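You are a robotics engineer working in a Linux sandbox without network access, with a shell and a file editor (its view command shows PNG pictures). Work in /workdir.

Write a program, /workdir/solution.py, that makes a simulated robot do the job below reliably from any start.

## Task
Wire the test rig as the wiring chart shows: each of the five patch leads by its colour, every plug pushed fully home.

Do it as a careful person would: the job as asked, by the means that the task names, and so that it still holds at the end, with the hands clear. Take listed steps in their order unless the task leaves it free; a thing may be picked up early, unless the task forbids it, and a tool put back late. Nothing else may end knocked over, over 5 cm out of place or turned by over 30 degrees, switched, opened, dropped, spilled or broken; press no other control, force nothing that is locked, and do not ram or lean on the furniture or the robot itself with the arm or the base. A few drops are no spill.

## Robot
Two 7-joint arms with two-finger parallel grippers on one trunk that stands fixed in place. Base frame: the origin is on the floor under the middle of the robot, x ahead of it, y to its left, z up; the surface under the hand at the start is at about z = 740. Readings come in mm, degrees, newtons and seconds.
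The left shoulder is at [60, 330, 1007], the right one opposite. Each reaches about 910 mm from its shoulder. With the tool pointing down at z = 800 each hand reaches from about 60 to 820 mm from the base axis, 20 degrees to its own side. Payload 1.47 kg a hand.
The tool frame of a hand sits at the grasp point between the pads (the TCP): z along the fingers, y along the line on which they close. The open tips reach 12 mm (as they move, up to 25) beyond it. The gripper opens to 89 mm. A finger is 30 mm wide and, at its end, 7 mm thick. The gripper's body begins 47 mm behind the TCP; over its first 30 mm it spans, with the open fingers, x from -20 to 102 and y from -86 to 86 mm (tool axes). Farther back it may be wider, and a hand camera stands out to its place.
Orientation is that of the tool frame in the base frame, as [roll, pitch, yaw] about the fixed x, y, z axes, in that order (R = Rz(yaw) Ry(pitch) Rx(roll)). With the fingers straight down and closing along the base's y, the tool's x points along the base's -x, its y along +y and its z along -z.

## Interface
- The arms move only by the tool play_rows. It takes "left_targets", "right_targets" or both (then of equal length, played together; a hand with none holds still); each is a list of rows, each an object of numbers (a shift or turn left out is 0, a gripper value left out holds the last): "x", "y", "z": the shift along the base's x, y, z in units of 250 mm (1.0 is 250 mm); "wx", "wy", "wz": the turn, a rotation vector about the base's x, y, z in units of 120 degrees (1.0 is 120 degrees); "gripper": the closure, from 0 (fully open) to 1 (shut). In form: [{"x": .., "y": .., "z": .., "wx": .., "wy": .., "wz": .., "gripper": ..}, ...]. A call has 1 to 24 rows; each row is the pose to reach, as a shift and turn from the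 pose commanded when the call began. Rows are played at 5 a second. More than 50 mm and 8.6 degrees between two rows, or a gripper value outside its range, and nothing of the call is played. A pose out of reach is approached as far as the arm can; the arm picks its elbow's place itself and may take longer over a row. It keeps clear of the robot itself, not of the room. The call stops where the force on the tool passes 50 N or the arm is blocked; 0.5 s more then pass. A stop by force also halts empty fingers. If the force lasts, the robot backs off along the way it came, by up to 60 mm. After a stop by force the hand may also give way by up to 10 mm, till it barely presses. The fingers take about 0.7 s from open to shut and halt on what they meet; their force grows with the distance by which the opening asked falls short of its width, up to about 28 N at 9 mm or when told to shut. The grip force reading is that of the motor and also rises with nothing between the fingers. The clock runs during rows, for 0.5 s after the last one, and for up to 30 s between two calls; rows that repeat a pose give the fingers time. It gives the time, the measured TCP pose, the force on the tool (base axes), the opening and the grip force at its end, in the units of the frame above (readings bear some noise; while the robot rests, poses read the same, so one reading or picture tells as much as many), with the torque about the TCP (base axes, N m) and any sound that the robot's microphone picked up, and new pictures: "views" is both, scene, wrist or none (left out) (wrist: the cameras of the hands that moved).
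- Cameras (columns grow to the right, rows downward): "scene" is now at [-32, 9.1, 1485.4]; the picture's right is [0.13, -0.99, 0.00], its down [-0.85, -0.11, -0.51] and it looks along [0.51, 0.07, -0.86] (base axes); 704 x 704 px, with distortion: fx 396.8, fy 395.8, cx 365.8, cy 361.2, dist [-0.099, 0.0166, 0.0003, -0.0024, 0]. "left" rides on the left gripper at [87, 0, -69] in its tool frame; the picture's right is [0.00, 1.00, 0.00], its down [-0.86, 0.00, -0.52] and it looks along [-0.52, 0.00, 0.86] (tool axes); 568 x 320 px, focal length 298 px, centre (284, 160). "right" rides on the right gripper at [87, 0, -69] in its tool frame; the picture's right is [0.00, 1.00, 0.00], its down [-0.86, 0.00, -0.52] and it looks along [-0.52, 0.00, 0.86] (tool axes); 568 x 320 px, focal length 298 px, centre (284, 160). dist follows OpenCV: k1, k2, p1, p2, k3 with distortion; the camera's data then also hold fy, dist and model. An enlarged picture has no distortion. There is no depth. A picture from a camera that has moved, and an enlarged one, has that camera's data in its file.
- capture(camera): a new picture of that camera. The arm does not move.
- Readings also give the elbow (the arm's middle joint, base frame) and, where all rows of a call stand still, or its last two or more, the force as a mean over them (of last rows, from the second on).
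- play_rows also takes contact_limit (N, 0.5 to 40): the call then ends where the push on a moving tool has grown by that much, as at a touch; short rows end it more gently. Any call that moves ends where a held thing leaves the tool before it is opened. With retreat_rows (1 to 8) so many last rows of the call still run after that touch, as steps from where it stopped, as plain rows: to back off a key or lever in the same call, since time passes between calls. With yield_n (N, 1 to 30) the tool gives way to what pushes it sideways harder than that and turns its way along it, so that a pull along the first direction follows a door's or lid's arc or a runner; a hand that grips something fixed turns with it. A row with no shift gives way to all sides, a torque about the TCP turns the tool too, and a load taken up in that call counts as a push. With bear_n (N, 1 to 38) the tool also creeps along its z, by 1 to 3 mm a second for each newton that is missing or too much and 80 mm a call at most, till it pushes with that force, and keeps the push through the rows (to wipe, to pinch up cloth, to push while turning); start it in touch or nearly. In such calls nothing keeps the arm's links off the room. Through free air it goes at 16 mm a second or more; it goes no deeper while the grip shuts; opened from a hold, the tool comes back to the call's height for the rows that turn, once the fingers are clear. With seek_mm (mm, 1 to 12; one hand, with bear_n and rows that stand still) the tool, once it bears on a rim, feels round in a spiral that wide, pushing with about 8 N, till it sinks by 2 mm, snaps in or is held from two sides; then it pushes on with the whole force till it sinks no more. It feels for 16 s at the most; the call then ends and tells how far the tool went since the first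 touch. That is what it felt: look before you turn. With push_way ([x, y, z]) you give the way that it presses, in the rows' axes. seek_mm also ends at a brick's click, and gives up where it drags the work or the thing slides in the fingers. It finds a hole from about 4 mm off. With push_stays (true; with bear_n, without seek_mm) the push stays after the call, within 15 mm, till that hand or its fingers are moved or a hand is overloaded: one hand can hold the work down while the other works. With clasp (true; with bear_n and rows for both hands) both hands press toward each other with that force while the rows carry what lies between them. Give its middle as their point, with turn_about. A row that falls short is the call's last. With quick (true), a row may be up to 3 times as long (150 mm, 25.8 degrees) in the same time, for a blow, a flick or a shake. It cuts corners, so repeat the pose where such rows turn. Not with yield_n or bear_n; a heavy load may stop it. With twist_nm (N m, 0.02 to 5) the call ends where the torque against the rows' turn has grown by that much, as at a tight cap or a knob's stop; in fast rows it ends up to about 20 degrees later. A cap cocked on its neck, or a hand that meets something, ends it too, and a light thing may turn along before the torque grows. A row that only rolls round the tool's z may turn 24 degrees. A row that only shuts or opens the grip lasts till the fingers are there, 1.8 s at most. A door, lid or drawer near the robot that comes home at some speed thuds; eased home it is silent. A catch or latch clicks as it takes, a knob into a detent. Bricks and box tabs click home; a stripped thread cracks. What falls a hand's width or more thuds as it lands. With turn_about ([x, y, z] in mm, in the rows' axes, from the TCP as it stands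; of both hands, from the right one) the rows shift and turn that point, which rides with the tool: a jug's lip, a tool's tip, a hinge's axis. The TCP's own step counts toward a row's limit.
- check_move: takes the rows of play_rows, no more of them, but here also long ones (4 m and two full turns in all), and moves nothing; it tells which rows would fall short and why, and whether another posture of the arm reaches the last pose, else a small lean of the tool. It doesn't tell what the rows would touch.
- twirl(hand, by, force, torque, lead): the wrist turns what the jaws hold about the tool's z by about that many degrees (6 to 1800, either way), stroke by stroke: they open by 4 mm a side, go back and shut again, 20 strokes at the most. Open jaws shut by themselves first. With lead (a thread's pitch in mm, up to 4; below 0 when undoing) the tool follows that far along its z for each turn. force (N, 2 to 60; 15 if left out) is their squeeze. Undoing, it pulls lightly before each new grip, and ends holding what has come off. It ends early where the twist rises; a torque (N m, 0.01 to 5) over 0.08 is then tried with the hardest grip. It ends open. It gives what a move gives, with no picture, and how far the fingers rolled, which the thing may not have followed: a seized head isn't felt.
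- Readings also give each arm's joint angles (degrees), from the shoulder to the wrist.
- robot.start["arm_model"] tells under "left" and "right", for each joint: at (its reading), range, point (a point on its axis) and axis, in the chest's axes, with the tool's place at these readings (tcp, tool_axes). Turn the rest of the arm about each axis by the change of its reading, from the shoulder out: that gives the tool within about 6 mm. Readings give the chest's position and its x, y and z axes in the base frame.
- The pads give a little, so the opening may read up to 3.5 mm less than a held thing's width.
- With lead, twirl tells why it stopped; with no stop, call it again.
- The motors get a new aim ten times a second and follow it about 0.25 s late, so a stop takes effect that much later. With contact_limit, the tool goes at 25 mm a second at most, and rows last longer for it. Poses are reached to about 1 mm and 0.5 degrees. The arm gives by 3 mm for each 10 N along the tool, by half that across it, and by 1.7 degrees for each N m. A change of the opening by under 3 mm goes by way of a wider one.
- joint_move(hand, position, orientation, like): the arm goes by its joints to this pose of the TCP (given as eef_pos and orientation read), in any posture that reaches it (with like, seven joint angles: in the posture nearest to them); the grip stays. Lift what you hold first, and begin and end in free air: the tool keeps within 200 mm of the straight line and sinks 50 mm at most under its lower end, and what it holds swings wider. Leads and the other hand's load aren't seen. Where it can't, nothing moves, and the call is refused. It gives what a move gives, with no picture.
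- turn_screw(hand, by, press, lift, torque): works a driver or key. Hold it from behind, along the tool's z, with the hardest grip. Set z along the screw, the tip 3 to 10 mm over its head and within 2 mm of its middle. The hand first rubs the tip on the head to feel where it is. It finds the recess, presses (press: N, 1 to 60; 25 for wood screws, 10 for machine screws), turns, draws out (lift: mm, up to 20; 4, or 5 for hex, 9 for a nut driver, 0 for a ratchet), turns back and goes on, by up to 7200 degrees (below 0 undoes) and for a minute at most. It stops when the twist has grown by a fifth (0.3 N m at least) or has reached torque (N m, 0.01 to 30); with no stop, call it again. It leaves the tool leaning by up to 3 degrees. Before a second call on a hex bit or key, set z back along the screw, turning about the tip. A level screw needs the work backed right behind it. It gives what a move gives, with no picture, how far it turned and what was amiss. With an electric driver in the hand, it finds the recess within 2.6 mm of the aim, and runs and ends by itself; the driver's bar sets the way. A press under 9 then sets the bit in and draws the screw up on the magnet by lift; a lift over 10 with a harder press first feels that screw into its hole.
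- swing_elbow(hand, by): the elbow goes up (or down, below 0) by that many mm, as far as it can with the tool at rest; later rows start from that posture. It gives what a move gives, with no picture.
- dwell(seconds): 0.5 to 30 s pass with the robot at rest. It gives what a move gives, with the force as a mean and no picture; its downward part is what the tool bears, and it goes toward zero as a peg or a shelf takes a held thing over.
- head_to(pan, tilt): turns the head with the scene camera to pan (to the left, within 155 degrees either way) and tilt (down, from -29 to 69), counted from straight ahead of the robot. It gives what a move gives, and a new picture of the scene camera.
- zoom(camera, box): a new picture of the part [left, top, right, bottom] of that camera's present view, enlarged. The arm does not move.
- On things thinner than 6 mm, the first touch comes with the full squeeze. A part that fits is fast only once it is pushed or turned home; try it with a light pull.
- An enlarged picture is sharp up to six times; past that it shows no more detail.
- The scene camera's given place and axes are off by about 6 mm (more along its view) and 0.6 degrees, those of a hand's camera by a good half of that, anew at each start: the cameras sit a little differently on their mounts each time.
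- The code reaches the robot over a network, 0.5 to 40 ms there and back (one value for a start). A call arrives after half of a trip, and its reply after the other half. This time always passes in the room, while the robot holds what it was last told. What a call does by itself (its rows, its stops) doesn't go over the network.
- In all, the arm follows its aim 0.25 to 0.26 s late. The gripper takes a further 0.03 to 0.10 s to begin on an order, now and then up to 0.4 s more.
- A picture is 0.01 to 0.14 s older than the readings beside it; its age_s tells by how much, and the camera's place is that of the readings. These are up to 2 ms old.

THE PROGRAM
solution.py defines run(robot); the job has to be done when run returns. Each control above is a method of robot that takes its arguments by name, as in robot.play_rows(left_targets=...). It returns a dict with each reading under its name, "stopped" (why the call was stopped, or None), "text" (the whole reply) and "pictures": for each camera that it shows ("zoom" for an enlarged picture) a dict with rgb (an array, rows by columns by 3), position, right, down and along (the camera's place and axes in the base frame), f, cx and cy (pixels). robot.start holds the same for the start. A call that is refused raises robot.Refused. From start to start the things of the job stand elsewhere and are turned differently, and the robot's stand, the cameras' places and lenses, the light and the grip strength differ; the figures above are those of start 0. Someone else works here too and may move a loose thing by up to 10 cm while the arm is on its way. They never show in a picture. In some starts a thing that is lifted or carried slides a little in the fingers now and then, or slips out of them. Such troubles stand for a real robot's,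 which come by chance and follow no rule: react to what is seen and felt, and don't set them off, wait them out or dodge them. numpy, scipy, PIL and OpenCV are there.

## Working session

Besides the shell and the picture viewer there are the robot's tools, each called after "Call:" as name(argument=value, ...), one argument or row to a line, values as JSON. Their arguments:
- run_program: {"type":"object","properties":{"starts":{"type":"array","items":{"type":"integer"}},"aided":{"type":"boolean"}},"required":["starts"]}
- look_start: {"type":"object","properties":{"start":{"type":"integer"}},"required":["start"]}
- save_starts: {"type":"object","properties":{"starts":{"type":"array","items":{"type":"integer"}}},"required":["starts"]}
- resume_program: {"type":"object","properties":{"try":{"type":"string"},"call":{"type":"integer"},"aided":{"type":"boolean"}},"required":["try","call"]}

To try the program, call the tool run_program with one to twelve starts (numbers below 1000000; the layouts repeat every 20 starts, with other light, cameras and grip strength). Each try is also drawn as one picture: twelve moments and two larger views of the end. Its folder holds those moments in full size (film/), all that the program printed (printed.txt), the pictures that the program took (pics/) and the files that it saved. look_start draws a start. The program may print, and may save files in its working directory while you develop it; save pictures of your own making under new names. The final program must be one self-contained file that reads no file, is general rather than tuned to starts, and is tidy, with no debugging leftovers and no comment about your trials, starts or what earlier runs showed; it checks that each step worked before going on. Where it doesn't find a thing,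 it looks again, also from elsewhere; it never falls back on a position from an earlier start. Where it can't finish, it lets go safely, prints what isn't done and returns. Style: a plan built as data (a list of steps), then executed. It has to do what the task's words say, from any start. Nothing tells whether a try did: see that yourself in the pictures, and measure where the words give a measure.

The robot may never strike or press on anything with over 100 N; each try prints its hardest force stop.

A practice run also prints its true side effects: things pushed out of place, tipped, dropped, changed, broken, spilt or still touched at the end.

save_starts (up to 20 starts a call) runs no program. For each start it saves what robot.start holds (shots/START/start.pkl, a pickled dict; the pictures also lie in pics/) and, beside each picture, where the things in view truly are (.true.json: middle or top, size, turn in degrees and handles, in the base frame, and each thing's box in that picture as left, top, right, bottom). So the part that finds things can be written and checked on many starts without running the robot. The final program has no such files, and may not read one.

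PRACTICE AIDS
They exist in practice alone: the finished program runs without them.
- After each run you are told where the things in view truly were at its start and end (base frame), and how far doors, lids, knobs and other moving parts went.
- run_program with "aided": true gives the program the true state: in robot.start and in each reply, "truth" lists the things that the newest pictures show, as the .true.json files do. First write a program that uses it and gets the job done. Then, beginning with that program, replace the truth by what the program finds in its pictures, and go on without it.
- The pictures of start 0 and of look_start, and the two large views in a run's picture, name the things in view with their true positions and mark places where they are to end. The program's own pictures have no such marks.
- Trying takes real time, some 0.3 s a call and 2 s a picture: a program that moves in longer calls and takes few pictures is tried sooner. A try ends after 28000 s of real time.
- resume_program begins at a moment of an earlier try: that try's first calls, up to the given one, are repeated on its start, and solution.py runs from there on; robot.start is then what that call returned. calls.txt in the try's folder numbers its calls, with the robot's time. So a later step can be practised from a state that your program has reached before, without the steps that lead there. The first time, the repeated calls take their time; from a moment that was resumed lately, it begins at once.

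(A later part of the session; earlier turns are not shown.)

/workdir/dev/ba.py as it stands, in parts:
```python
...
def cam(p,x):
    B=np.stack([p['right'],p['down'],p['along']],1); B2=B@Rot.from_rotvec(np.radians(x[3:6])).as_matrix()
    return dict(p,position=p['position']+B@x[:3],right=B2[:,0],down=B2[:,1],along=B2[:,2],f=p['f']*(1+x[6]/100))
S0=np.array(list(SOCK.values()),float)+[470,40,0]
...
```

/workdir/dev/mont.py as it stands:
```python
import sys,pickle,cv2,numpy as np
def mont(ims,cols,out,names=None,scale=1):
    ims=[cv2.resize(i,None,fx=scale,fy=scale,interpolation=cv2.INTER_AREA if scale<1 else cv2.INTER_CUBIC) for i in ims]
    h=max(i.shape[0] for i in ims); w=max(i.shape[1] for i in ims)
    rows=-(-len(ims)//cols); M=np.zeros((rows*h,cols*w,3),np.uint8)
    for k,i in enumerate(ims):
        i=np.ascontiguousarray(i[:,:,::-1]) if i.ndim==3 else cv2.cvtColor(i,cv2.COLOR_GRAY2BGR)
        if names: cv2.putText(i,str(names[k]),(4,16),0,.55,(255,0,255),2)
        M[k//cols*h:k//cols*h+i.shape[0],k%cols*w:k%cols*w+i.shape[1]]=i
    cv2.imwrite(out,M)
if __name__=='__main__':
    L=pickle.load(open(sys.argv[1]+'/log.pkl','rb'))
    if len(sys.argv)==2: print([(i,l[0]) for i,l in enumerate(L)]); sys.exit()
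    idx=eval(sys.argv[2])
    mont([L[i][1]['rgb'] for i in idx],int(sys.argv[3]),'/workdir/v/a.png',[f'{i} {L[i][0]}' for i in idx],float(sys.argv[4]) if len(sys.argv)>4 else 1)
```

```bash
cd /workdir; mkdir -p src; cat > src/a_head.py <<'EOF'
"""Wire the test rig as its chart shows.

The head camera finds the rig and reads the chart.  Each plug is measured with a hand camera,
taken with a leaning grip so that it can be turned pin down, aimed by sight and pushed till it
snaps home.  While the first plug of a lead is carried, the second one hangs from it and is laid
on the free table in front of the rig, where it is picked up next.

Units are mm, degrees and newtons.  A hand's pose is [x, y, z, yaw, roll, lean]: at zero angles the
fingers point down with the camera toward the robot, and a positive lean tips the wrist away from
the camera's side.
"""
from collections import namedtuple
from itertools import product

import cv2
import numpy as np
from scipy.ndimage import maximum_filter
from scipy.optimize import least_squares
from scipy.signal import fftconvolve
from scipy.spatial.transform import Rotation

# The rig in its own frame: from the middle of its foot, x to its back, y to the supply's end.
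SOCKETS = {
    "SUPPLY +": (-12, 172, 75), "SUPPLY -": (-12, 124, 75), "SUPPLY EARTH": (-48, 148, 75),
    "BRIDGE DC +": (22, 48, 55), "BRIDGE DC -": (-13, 48, 55), "BRIDGE EARTH": (-48, 12, 55),
    "BRIDGE OUT A": (22, -44, 55), "BRIDGE OUT B": (-30, -44, 55),
    "LOAD 20 OHM": (-10, -112, 55), "LOAD 10 OHM": (-10, -164, 55),
    "LOAD COM": (-48, -112, 55), "LOAD 5 OHM": (-48, -164, 55),
}
SOCKET_POINTS = np.array(list(SOCKETS.values()), float)
RING_RADIUS = 7.9
RIG_BOXES = [
    ((-80, -205, 0), (80, 205, 15)),    # board
    ((-70, 88, 0), (70, 208, 75)),      # supply
    ((-70, -73, 0), (70, 77, 55)),      # bridge
    ((-70, -193, 0), (70, -83, 55)),    # load
    ((35, -186, 0), (68, -90, 87)),     # resistor
]
GREY_SPOTS = np.array([(x, -138, 55) for x in (-55, -45, -35, -15, -5)]
                      + [(x, y, 55) for x in (-15, 0, 15) for y in (-92, -184)], float)
TABLE_Z = 740.0
TRAY_FLOOR = 5.0

# The chart in its own frame: from the middle of its foot, x to its back.  Its diagram repeats
# the rig's sockets at nearly full size.
CHART_LEAN, CHART_HALF_WIDTH, CHART_HEIGHT = 28.0, 213.0, 306.0
CHART_UP = np.array([np.sin(np.radians(CHART_LEAN)), 0, np.cos(np.radians(CHART_LEAN))])
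CHART_DOTS = (np.outer(0.99 * SOCKET_POINTS[:, 0] + 188, CHART_UP)
              + np.outer(0.98 * SOCKET_POINTS[:, 1], [0, 1, 0]))

# A plug in its own frame: from the middle of the body's front face, z along the pin.
PIN, BODY, BOOT, HALF, ROUNDING = 16.0, 30.0, 10.0, 6.5, 1.8
BOOT_RADII = (4.2, 2.6)

# For each lead colour: weights on log R, G, B, and the level from which a pixel counts as of it.
COLOURS = {
    "red": ((1, -1, 0), 0.70),
    "green": ((-0.5, 1, -0.5), 0.40),
    "yellow": ((0, 1, -1), 1.00),
    "blue": ((-0.25, -0.75, 1), 0.62),
    "black": ((0, 0, 0), 0.85),
}

UP = np.array([0.0, 0.0, 1.0])

Frame = namedtuple("Frame", "at axes")


class Trouble(Exception):
    """A step did not work; it may be tried again."""


# ---------------------------------------------------------------- geometry

def unit(v):
    return v / np.linalg.norm(v, axis=-1, keepdims=True)


def turn(vector):
    return Rotation.from_rotvec(np.asarray(vector, float), degrees=True).as_matrix()


def standing(x, y, z, yaw):
    return Frame(np.array([x, y, z], float), turn(UP * yaw))


def heading(frame):
    return np.degrees(np.arctan2(frame.axes[1, 0], frame.axes[0, 0]))


def outward(frame, points):
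    """Points given in a frame, in the frame's parent."""
    return np.asarray(points, float) @ frame.axes.T + frame.at


def inward(frame, points):
    return (np.asarray(points, float) - frame.at) @ frame.axes


def within(frame, other):
    """Another frame, as seen from a frame."""
    return Frame(inward(frame, other.at), frame.axes.T @ other.axes)


def attached(frame, local):
    return Frame(outward(frame, local.at), frame.axes @ local.axes)


def nudged(frame, change):
    """A frame shifted along and turned about its own axes."""
    return attached(frame, Frame(np.asarray(change[:3], float), turn(change[3:])))


def plug_frame(middle, axis):
    """An unrolled plug from its body's middle and its pin's direction: x up, y level."""
    up = unit(UP - 1e-3 * np.array([1, 0, 0]) - axis * (axis @ (UP - 1e-3 * np.array([1, 0, 0]))))
    return Frame(middle + axis * BODY / 2, np.stack([up, np.cross(axis, up), axis], 1))


def body_middle(plug):
    return outward(plug, [0, 0, -BODY / 2])


def pin_tip(plug):
    return outward(plug, [0, 0, PIN])


def closest_point(rays):
    """The point nearest to rays (origin, direction), and by how much it misses them."""
    across = [np.eye(3) - np.outer(d, d) for _, d in rays]
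    point = np.linalg.solve(sum(across), sum(a @ o for a, (o, _) in zip(across, rays)))
    return point, max(np.linalg.norm(a @ (point - o)) for a, (o, _) in zip(across, rays))


EOF
cat > src/b_see.py <<'EOF'
# ---------------------------------------------------------------- pictures

def camera_frame(picture):
    axes = np.stack([picture["right"], picture["down"], picture["along"]], 1)
    return Frame(np.array(picture["position"], float), Rotation.from_matrix(axes).as_matrix())


def sample(image, u, v):
    return cv2.remap(image, u.astype(np.float32), v.astype(np.float32), cv2.INTER_LINEAR,
                     borderMode=cv2.BORDER_REPLICATE)


class View:
    """A picture without distortion, scaled so that the load's grey panel reads 1."""

    def __init__(self, picture, camera, grey):
        self.camera, self.f = camera, picture["f"]
        self.centre = np.array([picture["cx"], picture["cy"]]) - 0.5
        self.image = cv2.GaussianBlur(picture["rgb"].astype(np.float32), (0, 0), 0.7) / np.float32(grey)

    def pixels(self, points, camera=None):
        p = inward(camera or self.camera, points)
        return self.centre + self.f * p[..., :2] / np.maximum(p[..., 2:], 1.0)

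    def scale(self, points):
        """Pixels to a mm at these points."""
        return self.f / np.maximum(inward(self.camera, points)[..., 2], 1.0)

    def shows(self, pixels, margin=0.0):
        size = np.array(self.image.shape[1::-1]) - 1
        return np.all((pixels >= margin) & (pixels <= size - margin), axis=-1)

    def ray(self, pixel):
        return self.camera.at, unit(self.camera.axes @ np.append((pixel - self.centre) / self.f, 1))

    def colours(self, pixels):
        return sample(self.image, np.atleast_2d(pixels[..., 0]), np.atleast_2d(pixels[..., 1]))


def colour_level(rgb, colour):
    """How far pixels lie beyond the level from which they count as of a lead colour."""
    weights, level = COLOURS[colour]
    if colour == "black":
        return -np.log(rgb.max(axis=-1) + 0.05) - level
    return np.log(rgb + 0.05) @ np.float32(weights) - level


def likeness(level):
    return np.clip(0.5 + level / 0.2, 0, 1)


def peak_offset(before, at, after):
    return np.clip(0.5 * (after - before) / np.maximum(2 * at - before - after, 1e-9), -0.5, 0.5)


# ---------------------------------------------------------------- the rig and the chart

def ring_map(view, plane, half_size, step, radius, width):
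    """On a plane's grid: how well a circle's edge lies round each point, from 0 to 1."""
    a, b = np.meshgrid(*(np.arange(-h, h + step / 2, step) for h in half_size), indexing="ij")
    pixels = view.pixels(outward(plane, np.stack([a, b, 0 * a], -1)))
    flat = cv2.GaussianBlur(np.sqrt(view.colours(pixels)), (0, 0), max(0.3 / step, 0.5))
    slope = (cv2.Sobel(flat, cv2.CV_32F, 0, 1) + 1j * cv2.Sobel(flat, cv2.CV_32F, 1, 0)) / (8 * step)
    edges = (slope ** 2).sum(axis=2) * view.shows(pixels)
    edges /= np.abs(edges) + 0.04 ** 2
    n = int((radius + 3 * width) / step)
    a, b = np.mgrid[-n:n + 1, -n:n + 1] * step
    ring = np.exp(-0.5 * ((np.hypot(a, b) - radius) / width) ** 2)
    return fftconvolve(edges, ring / ring.sum() * np.exp(-2j * np.arctan2(b, a)), "same").real


def ring_centre(view, guess, reach):
    """The middle of the socket ring near a point, at that point's height, or None."""
    step, half = 0.25, reach + RING_RADIUS + 2
    if not view.shows(view.pixels(guess), RING_RADIUS * view.scale(guess)):
        return None
    score = ring_map(view, Frame(guess, np.eye(3)), (half, half), step, RING_RADIUS, 0.5)
    rim = int((RING_RADIUS + 2) / step)
    inner = score[rim:-rim, rim:-rim]
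    i, j = np.add(np.unravel_index(inner.argmax(), inner.shape), rim)
    if score[i, j] < 0.45:
        return None
    cell = [i + peak_offset(*score[i - 1:i + 2, j]), j + peak_offset(*score[i, j - 1:j + 2])]
    return guess + np.append(np.array(cell) * step - half, 0)


def match_rings(view, pattern, guess, reach, plane, half_size):
    """The standing frame within reach (x, y, yaw) of a guess at which a pattern of rings fits
    best, and how well it fits."""
    score = ring_map(view, plane, half_size, 1.0, RING_RADIUS + 0.3, 1.0).astype(np.float32)
    eye = inward(plane, view.camera.at)
    best = np.array([*guess.at[:2], heading(guess)])
    for spans, steps, slack in ((reach, (5, 5, 1.5), 9), ((8, 8, 2), (1, 1, 0.5), 3)):
        blurred = cv2.GaussianBlur(maximum_filter(score, slack), (0, 0), 1.0)
        xs, ys, yaws = (c + np.arange(-s, s + d / 2, d) for c, s, d in zip(best, spans, steps))
        places = np.array(list(product(xs, ys, [guess.at[2]])))
        fits = []
        for yaw in yaws:
            p = inward(plane, places[:, None] + pattern @ turn(UP * yaw).T)
            p = eye + (p - eye) * (eye[2] / (eye[2] - p[..., 2:]))
            fits.append(sample(blurred, p[..., 1] + half_size[1], p[..., 0] + half_size[0]).mean(axis=1))
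        k, i = np.unravel_index(np.argmax(fits), (len(yaws), len(places)))
        best = np.array([*places[i, :2], yaws[k]])
    return standing(best[0], best[1], guess.at[2], best[2]), float(fits[k][i])


def match_rig(view, guess, reach):
    plane = Frame(guess.at + 55 * UP, np.eye(3))
    return match_rings(view, SOCKET_POINTS, guess, reach, plane, (reach[0] + 150, reach[1] + 220))


def match_chart(view, guess, reach):
    axes = guess.axes @ np.stack([CHART_UP, [0, 1, 0], np.cross(CHART_UP, [0, 1, 0])], 1)
    plane = Frame(outward(guess, 188 * CHART_UP), axes)
    return match_rings(view, CHART_DOTS, guess, reach, plane, (reach[0] + 120, reach[1] + 240))


def read_wiring(view, chart):
    """For each lead colour, the sockets whose dots in the chart's diagram have that colour."""
    spot = np.array([a * CHART_UP + [0, b, 0] for a, b in product((-2, -1, 0, 1, 2), repeat=2)])
    wiring = {colour: [] for colour in COLOURS}
    for name, dot in zip(SOCKETS, CHART_DOTS):
        dot_pixels = view.pixels(outward(chart, dot + spot))
        rgb = np.median(view.colours(dot_pixels)[0], axis=0)
        levels = {c: colour_level(rgb, c) + 0.45 * COLOURS[c][1] for c in COLOURS}
        colour = max(levels, key=levels.get)
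        if levels[colour] > 0:
            wiring[colour].append(name)
    return wiring


def adjust(rig, sightings, cameras):
    """The rig's frame and each camera's error on its mount that best explain the sightings:
    (camera name, view, camera's given frame, socket numbers, their pixels)."""
    def split(x):
        mounts = {name: x[4 + 6 * k:10 + 6 * k] for k, name in enumerate(cameras)}
        return standing(*x[:4]), mounts

    def misfit(x):
        frame, mounts = split(x)
        parts = [[(x[2] - TABLE_Z) / 2.0]]
        for name, mount in mounts.items():
            parts.append(mount / np.repeat((6, 0.6) if name == "scene" else (3.5, 0.35), 3))
        for name, view, given, numbers, pixels in sightings:
            points = outward(frame, SOCKET_POINTS[numbers])
            error = (view.pixels(points, nudged(given, mounts[name])) - pixels) / view.scale(points)[:, None]
            parts.append(error.ravel() / (0.4 if name == "scene" else 0.2))
        return np.concatenate(parts)

    start = np.concatenate([rig.at, [heading(rig)], np.zeros(6 * len(cameras))])
    rough = least_squares(misfit, start)
    return split(least_squares(misfit, rough.x, loss="soft_l1").x)


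# ---------------------------------------------------------------- plugs

def plug_spots(view, colour, scale):
    """Places in a picture that look like a plug's body: (score, pixel, direction of the pin)."""
    zoom = 1.0 / scale
    like = cv2.resize(likeness(colour_level(view.image, colour)), None, fx=zoom, fy=zoom,
                      interpolation=cv2.INTER_AREA)
    v, u = np.mgrid[-28:29, -28:29]
    angles = np.radians(np.arange(0, 360, 15))
    responses = []
    for angle in angles:
        along = u * np.cos(angle) + v * np.sin(angle)
        side = np.abs(v * np.cos(angle) - u * np.sin(angle))
        parts = ((0.85, (side <= 4.5) & (np.abs(along) <= 12)),
                 (0.15, (side <= 1.5) & (along >= -24) & (along <= -16)),
                 (-0.5, (side >= 10) & (side <= 13) & (np.abs(along) <= 18)),
                 (-0.3, (side <= 6) & (along >= 21) & (along <= 26)),
                 (-0.25, (side >= 6) & (side <= 11) & (along >= -25) & (along <= -20)))
        kernel = sum(weight * mask / mask.sum() for weight, mask in parts)
        responses.append(cv2.filter2D(like, -1, kernel.astype(np.float32), borderType=cv2.BORDER_REPLICATE))
    best, which = np.max(responses, axis=0), np.argmax(responses, axis=0)
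    spots = []
    for v, u in np.argwhere((best == maximum_filter(best, 13)) & (best > 0.42)):
        pixel, angle = (np.array([u, v]) + 0.5) / zoom - 0.5, angles[which[v, u]]
        spots.append((float(best[v, u]), pixel, np.array([np.cos(angle), np.sin(angle)])))
    kept = []
    for spot in sorted(spots, key=lambda s: -s[0]):
        if all(np.linalg.norm(spot[1] - other[1]) > 12 * scale for other in kept):
            kept.append(spot)
    return kept


def outline(view, plug):
    """The plug's outline in a picture as points of the plug, the distances from them to the
    outline, and the outline's normals."""
    core = np.array(list(product((ROUNDING - HALF, HALF - ROUNDING), (ROUNDING - HALF, HALF - ROUNDING),
                                 (ROUNDING - BODY, -ROUNDING))))
    scale = view.scale(body_middle(plug))
    corners = view.pixels(outward(plug, core)) / scale
    hull = cv2.convexHull(corners.astype(np.float32), returnPoints=False)[:, 0]
    root, end = view.pixels(outward(plug, [[0, 0, -BODY], [0, 0, -BODY - BOOT]])) / scale
    back = unit(end - root + 1e-9)
    across = np.array([-back[1], back[0]])
    points, radii, normals = [], [], []
    for i, j in zip(hull, np.roll(hull, -1)):
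        edge = corners[j] - corners[i]
        normal = unit(np.array([edge[1], -edge[0]]) + 1e-9)
        normal *= np.sign(normal @ (corners[i] - corners.mean(axis=0)))
        count = int(np.linalg.norm(edge) / (2.0 if core[i, 2] != core[j, 2] else 0.8))
        for share in (np.arange(count) + 0.5) / max(count, 1):
            from_root = corners[i] + share * edge + ROUNDING * normal - root
            if from_root @ back < -1 or abs(from_root @ across) > BOOT_RADII[0] + 0.3:
                points.append(core[i] + share * (core[j] - core[i]))
                radii.append(ROUNDING)
                normals.append(normal)
    for share, sign in product(np.linspace(0.15, 0.85, 5), (1, -1)):
        radius = BOOT_RADII[0] + share * (BOOT_RADII[1] - BOOT_RADII[0])
        place = root + share * (end - root) + sign * radius * across
        if cv2.pointPolygonTest(corners[hull].astype(np.float32), tuple(place), True) < -ROUNDING - 0.8:
            points.append([0, 0, -BODY - share * BOOT])
            radii.append(radius)
            normals.append(sign * across)
    return np.array(points), np.array(radii), np.array(normals)


def find_edges(view, plug, colour, reach):
    """Along the outline's normals: how many mm farther out the colour ends, and how surely."""
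    points, radii, normals = outline(view, plug)
    scale = view.scale(outward(plug, points))[:, None]
    pixels = view.pixels(outward(plug, points)) + normals * radii[:, None] * scale
    step, pad = 0.2, 5
    offsets = np.arange(-round(reach / step) - pad, round(reach / step) + pad + 1) * step
    lines = pixels[:, None] + (normals * scale)[:, None] * offsets[:, None]
    beside = (normals[:, ::-1] * [1, -1] * scale * 0.4)[:, None]
    rgb = sum(view.colours(lines + k * beside) for k in (-1, 0, 1)) / 3
    level = colour_level(rgb, colour)
    inside, outside = level[:, :-2 * pad], level[:, 2 * pad:]
    sure = likeness(inside + 0.05) * np.clip((inside - outside - 0.05) / 0.2, 0, 1)
    root = np.sqrt(rgb)
    slope = np.linalg.norm(root[:, pad + 1:1 - pad] - root[:, pad - 1:-1 - pad], axis=2)
    offsets = offsets[pad:-pad]
    best = np.clip(np.argmax(slope * sure * np.exp(-0.7 * (offsets / reach) ** 2), axis=1), 1, len(offsets) - 2)
    rows = np.arange(len(points))
    found = offsets[best] + step * peak_offset(*(slope[rows, best + k] for k in (-1, 0, 1)))
    weight = sure[rows, best] * np.clip(slope[rows, best] / 0.03, 0, 1) * view.shows(pixels, 3)
    return points, normals, found, weight


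def fit_plug(views, plug, colour, prior=None, slack=(30, 30, 30, 60, 60, 30), reaches=(5, 3, 2, 1.2, 1)):
    """Move a plug's frame till its outline lies on the colour's edges in all views.  Slack says how
    far it may be from the prior, along and about the prior's axes.  Also gives each view's share
    of the outline that fits."""
    prior = prior or plug
    slack = np.array(slack, float)
    for reach in reaches:
        edges = [find_edges(view, plug, colour, reach) for view in views]
        found, sure = (np.concatenate([e[k] for e in edges]) for k in (2, 3))

        def state(frame):
            outward_mm = [(v.pixels(outward(frame, p)) * n).sum(axis=1) / v.scale(outward(plug, p))
                          for v, (p, n, _, _) in zip(views, edges)]
            local = within(prior, frame)
            away = np.append(body_middle(local) + BODY / 2 * UP, Rotation.from_matrix(local.axes).as_rotvec(degrees=True))
            return np.concatenate(outward_mm + [away / slack])

        now = state(plug)
        slopes = np.stack([(state(nudged(plug, 0.1 * d)) - now) / 0.1 for d in np.eye(6)], 1)
        wanted, change = np.append(found, -now[-6:]), np.zeros(6)
        for _ in range(5):
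            left = (wanted - slopes @ change)[:-6]
            weight = np.sqrt(np.append(sure / (1 + (left / (0.25 * reach)) ** 2) / 0.6 ** 2, np.ones(6)))
            change = np.linalg.lstsq(slopes * weight[:, None], wanted * weight, rcond=None)[0]
        plug = nudged(plug, change)
    shares = []
    for view in views:
        _, _, found, sure = find_edges(view, plug, colour, 1.5)
        shares.append(float(np.mean(sure * np.exp(-(found / 0.7) ** 2))))
    return plug, np.array(shares)


def stereo_plugs(views, colour, near):
    """The plugs of a colour that two views show round a point, each with the share that fits."""
    spots = [plug_spots(view, colour, view.scale(near))[:5] for view in views]
    plugs = []
    for (_, pixel, way), (_, other_pixel, _) in product(*spots):
        rays = [views[0].ray(pixel), views[1].ray(other_pixel)]
        middle, miss = closest_point(rays)
        if miss > 4 or not TABLE_Z - 15 < middle[2] < TABLE_Z + 160:
            continue
        sight = rays[0][1]
        flat = unit(views[0].ray(pixel + way)[1] - sight)
        fits = []
        for sign, dip, roll in product((1, -1), np.radians([-10, 15, 40, 65]), (-20, 20)):
            start = plug_frame(middle, unit(sign * flat * np.cos(dip) + sight * np.sin(dip)))
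            fits.append(fit_plug(views, nudged(start, [0, 0, 0, 0, 0, roll]), colour, reaches=(6, 4, 3, 2)))
        plug, shares = fit_plug(views, max(fits, key=lambda fit: fit[1].sum())[0], colour, reaches=(2, 1.2, 1))
        if shares.min() > 0.3 and shares.mean() > 0.42:
            plugs.append((plug, float(shares.mean())))
    kept = []
    for plug, share in sorted(plugs, key=lambda p: -p[1]):
        if all(np.linalg.norm(body_middle(plug) - body_middle(other)) > 11 for other, _ in kept):
            kept.append((plug, share))
    return kept


EOF
cat > dev/viz.py <<'EOF'
import sys,pickle,time; sys.path.insert(0,'/workdir/dev')
from mont import mont
for f in ('a_head','b_see'): exec(open(f'/workdir/src/{f}.py').read(),globals())
def desc(p):
    e=p.axes[:,2]; q=plug_frame(body_middle(p),e); x=q.axes.T@p.axes[:,0]
    return f"mid {body_middle(p).round(1).tolist()} psi {np.degrees(np.arctan2(-e[1],-e[0])):.1f} pitch {np.degrees(np.arcsin(-e[2])):.1f} roll {(np.degrees(np.arctan2(x[1],x[0]))+45)%90-45:.0f}"
def overlay(view,plug,colour,size=300,mm=38):
    c=view.pixels(outward(plug,[0,0,-12])); k=size/2/(mm*view.scale(body_middle(plug)))
    M=np.array([[k,0,size/2-k*c[0]],[0,k,size/2-k*c[1]]])
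    im=cv2.warpAffine(np.clip(view.image*150,0,255).astype(np.uint8),M,(size,size),flags=cv2.INTER_CUBIC)
    pts,r,n=outline(view,plug); _,_,f,w=find_edges(view,plug,colour,1.5)
    P=outward(plug,pts); s=view.scale(P)[:,None]; uv=view.pixels(P)+n*r[:,None]*s
    for a,ww,ff in zip(uv,w,f):
        q=(M@np.append(a,1)); cv2.circle(im,(int(q[0]*16),int(q[1]*16)),16,(0,255,255) if ww>.5 and abs(ff)<.6 else (255,0,255),-1,cv2.LINE_AA,4)
    q=M@np.append(view.pixels(pin_tip(plug)),1); cv2.circle(im,(int(q[0]*16),int(q[1]*16)),30,(255,255,0),1,cv2.LINE_AA,4)
    return im
EOF
cat > dev/t1.py <<'EOF'
from viz import *
L=pickle.load(open('runs/002_start0/log.pkl','rb'))
def V(p,mount=np.zeros(6),grey=(150,150,142)): return View(p,nudged(camera_frame(p),mount),grey)
t=time.time(); v=V(L[1][1]); rig,s=match_rig(v,standing(440,0,740,0),(120,200,20)); print(rig.at,heading(rig),s,time.time()-t)
S=[]
for name,i in [('scene',1)]+[('left',i) for i in (5,7,9,11,13,15)]:
    v=V(L[i][1]); r,s=match_rig(v,rig,(30,30,3)); print(i,r.at.round(1),round(heading(r),1),round(s,2), np.median(v.colours(v.pixels(outward(r,GREY_SPOTS)))[0],0)*[150,150,142])
    c=[ring_centre(v,p,6) for p in outward(r,SOCKET_POINTS)]; n=[k for k in range(12) if c[k] is not None]
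    S.append((name,v,v.camera,n,v.pixels(np.array([c[k] for k in n]))))
t=time.time(); rig,m=adjust(rig,S,['scene','left']); print(rig.at,heading(rig),{k:x.round(2) for k,x in m.items()},time.time()-t)
ims=[]
vs=[V(L[i][1],m['left']) for i in (3,2)]
for col in ('red','black','green'):
    t=time.time()
    for p,s in stereo_plugs(vs,col,np.array([354,420,751.])):
        print(col,desc(p),round(s,2),round(time.time()-t,1)); ims+=[overlay(v,p,col) for v in vs]
mont(ims,6,'v/a.png')
for s in (0,7,17):
    a=[l for l in pickle.load(open(f'runs/005_start{s}/log.pkl','rb')) if l[0]=='after'][1][1]
    v=V(a); t=time.time(); r,sc=match_rig(v,standing(440,0,740,0),(120,200,20)); g=np.median(v.colours(v.pixels(outward(r,GREY_SPOTS)))[0],0)*[150,150,142]; v=V(a,grey=g)
    ch,sc2=match_chart(v,attached(r,standing(190,0,0,0)),(100,250,21)); print(s,r.at,heading(r),sc,g,ch.at,heading(ch),sc2,time.time()-t); print(read_wiring(v,ch))
    for col in COLOURS: print(col,[(round(a,2),b.round().tolist()) for a,b,c in plug_spots(v,col,v.scale(r.at))][:9])
EOF
PYTHONPATH=dev python3 dev/t1.py
```

```text
Traceback (most recent call last):
  File "/workdir/dev/t1.py", line 1, in <module>
    from viz import *
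  File "/workdir/dev/viz.py", line 2, in <module>
    from mont import mont
  File "/workdir/dev/mont.py", line 1, in <module>
    import sys,pickle,cv2,numpy as np
ModuleNotFoundError: No module named 'cv2'
```

View /workdir/v/a.png

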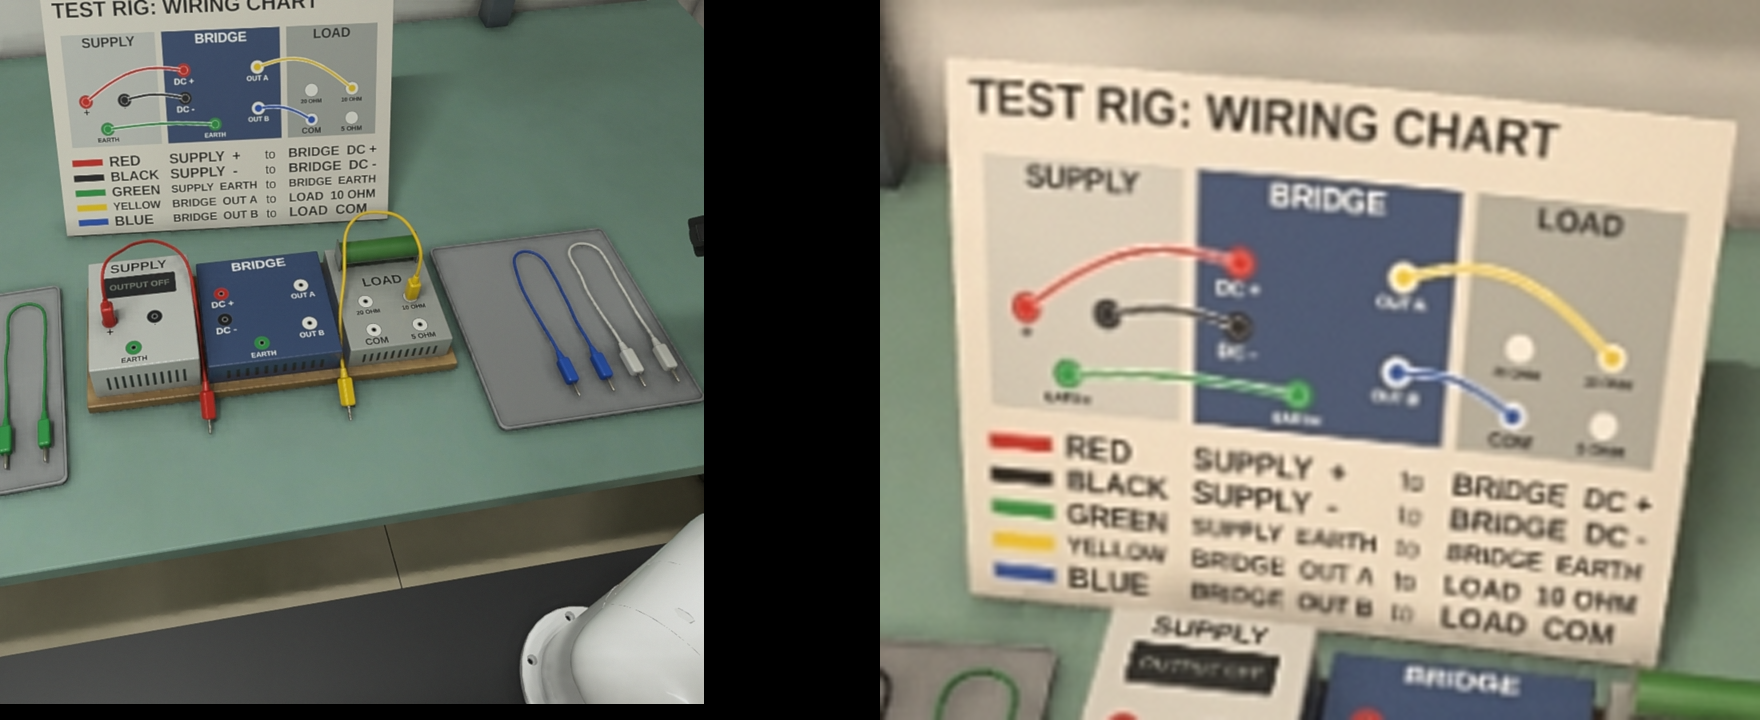

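```bash
cd /workdir; ls; ls dev src runs; cat src/a_head.py
```

```text
dev
pics
runs
shots
solution.py
src
start0
v
dev:
ba.py
base.py
ch.py
col.py
mont.py
o.py
t1.py
tri.py
viz.py

runs:
002_start0
003_start0
004_start0
005_start0
005_start17
005_start7

src:
a_head.py
b_see.py
"""Wire the test rig as its chart shows.

The head camera finds the rig and reads the chart.  Each plug is measured with a hand camera,
taken with a leaning grip so that it can be turned pin down, aimed by sight and pushed till it
snaps home.  While the first plug of a lead is carried, the second one hangs from it and is laid
on the free table in front of the rig, where it is picked up next.

Units are mm, degrees and newtons.  A hand's pose is [x, y, z, yaw, roll, lean]: at zero angles the
fingers point down with the camera toward the robot, and a positive lean tips the wrist away from
the camera's side.
"""
from collections import namedtuple
from itertools import product

import cv2
import numpy as np
from scipy.ndimage import maximum_filter
from scipy.optimize import least_squares
from scipy.signal import fftconvolve
from scipy.spatial.transform import Rotation

# The rig in its own frame: from the middle of its foot, x to its back, y to the supply's end.
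SOCKETS = {
    "SUPPLY +": (-12, 172, 75), "SUPPLY -": (-12, 124, 75), "SUPPLY EARTH": (-48, 148, 75),
    "BRIDGE DC +": (22, 48, 55), "BRIDGE DC -": (-13, 48, 55), "BRIDGE EARTH": (-48, 12, 55),
    "BRIDGE OUT A": (22, -44, 55), "BRIDGE OUT B": (-30, -44, 55),
    "LOAD 20 OHM": (-10, -112, 55), "LOAD 10 OHM": (-10, -164, 55),
    "LOAD COM": (-48, -112, 55), "LOAD 5 OHM": (-48, -164, 55),
}
SOCKET_POINTS = np.array(list(SOCKETS.values()), float)
RING_RADIUS = 7.9
RIG_BOXES = [
    ((-80, -205, 0), (80, 205, 15)),    # board
    ((-70, 88, 0), (70, 208, 75)),      # supply
    ((-70, -73, 0), (70, 77, 55)),      # bridge
    ((-70, -193, 0), (70, -83, 55)),    # load
    ((35, -186, 0), (68, -90, 87)),     # resistor
]
GREY_SPOTS = np.array([(x, -138, 55) for x in (-55, -45, -35, -15, -5)]
                      + [(x, y, 55) for x in (-15, 0, 15) for y in (-92, -184)], float)
TABLE_Z = 740.0
TRAY_FLOOR = 5.0

# The chart in its own frame: from the middle of its foot, x to its back.  Its diagram repeats
# the rig's sockets at nearly full size.
CHART_LEAN, CHART_HALF_WIDTH, CHART_HEIGHT = 28.0, 213.0, 306.0
CHART_UP = np.array([np.sin(np.radians(CHART_LEAN)), 0, np.cos(np.radians(CHART_LEAN))])
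CHART_DOTS = (np.outer(0.99 * SOCKET_POINTS[:, 0] + 188, CHART_UP)
              + np.outer(0.98 * SOCKET_POINTS[:, 1], [0, 1, 0]))

# A plug in its own frame: from the middle of the body's front face, z along the pin.
PIN, BODY, BOOT, HALF, ROUNDING = 16.0, 30.0, 10.0, 6.5, 1.8
BOOT_RADII = (4.2, 2.6)

# For each lead colour: weights on log R, G, B, and the level from which a pixel counts as of it.
COLOURS = {
    "red": ((1, -1, 0), 0.70),
    "green": ((-0.5, 1, -0.5), 0.40),
    "yellow": ((0, 1, -1), 1.00),
    "blue": ((-0.25, -0.75, 1), 0.62),
    "black": ((0, 0, 0), 0.85),
}

UP = np.array([0.0, 0.0, 1.0])

Frame = namedtuple("Frame", "at axes")


class Trouble(Exception):
    """A step did not work; it may be tried again."""


# ---------------------------------------------------------------- geometry

def unit(v):
    return v / np.linalg.norm(v, axis=-1, keepdims=True)


def turn(vector):
    return Rotation.from_rotvec(np.asarray(vector, float), degrees=True).as_matrix()


def standing(x, y, z, yaw):
    return Frame(np.array([x, y, z], float), turn(UP * yaw))


def heading(frame):
    return np.degrees(np.arctan2(frame.axes[1, 0], frame.axes[0, 0]))


def outward(frame, points):
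    """Points given in a frame, in the frame's parent."""
    return np.asarray(points, float) @ frame.axes.T + frame.at


def inward(frame, points):
    return (np.asarray(points, float) - frame.at) @ frame.axes


def within(frame, other):
    """Another frame, as seen from a frame."""
    return Frame(inward(frame, other.at), frame.axes.T @ other.axes)


def attached(frame, local):
    return Frame(outward(frame, local.at), frame.axes @ local.axes)


def nudged(frame, change):
    """A frame shifted along and turned about its own axes."""
    return attached(frame, Frame(np.asarray(change[:3], float), turn(change[3:])))


def plug_frame(middle, axis):
    """An unrolled plug from its body's middle and its pin's direction: x up, y level."""
    up = unit(UP - 1e-3 * np.array([1, 0, 0]) - axis * (axis @ (UP - 1e-3 * np.array([1, 0, 0]))))
    return Frame(middle + axis * BODY / 2, np.stack([up, np.cross(axis, up), axis], 1))


def body_middle(plug):
    return outward(plug, [0, 0, -BODY / 2])


def pin_tip(plug):
    return outward(plug, [0, 0, PIN])


def closest_point(rays):
    """The point nearest to rays (origin, direction), and by how much it misses them."""
    across = [np.eye(3) - np.outer(d, d) for _, d in rays]
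    point = np.linalg.solve(sum(across), sum(a @ o for a, (o, _) in zip(across, rays)))
    return point, max(np.linalg.norm(a @ (point - o)) for a, (o, _) in zip(across, rays))
```

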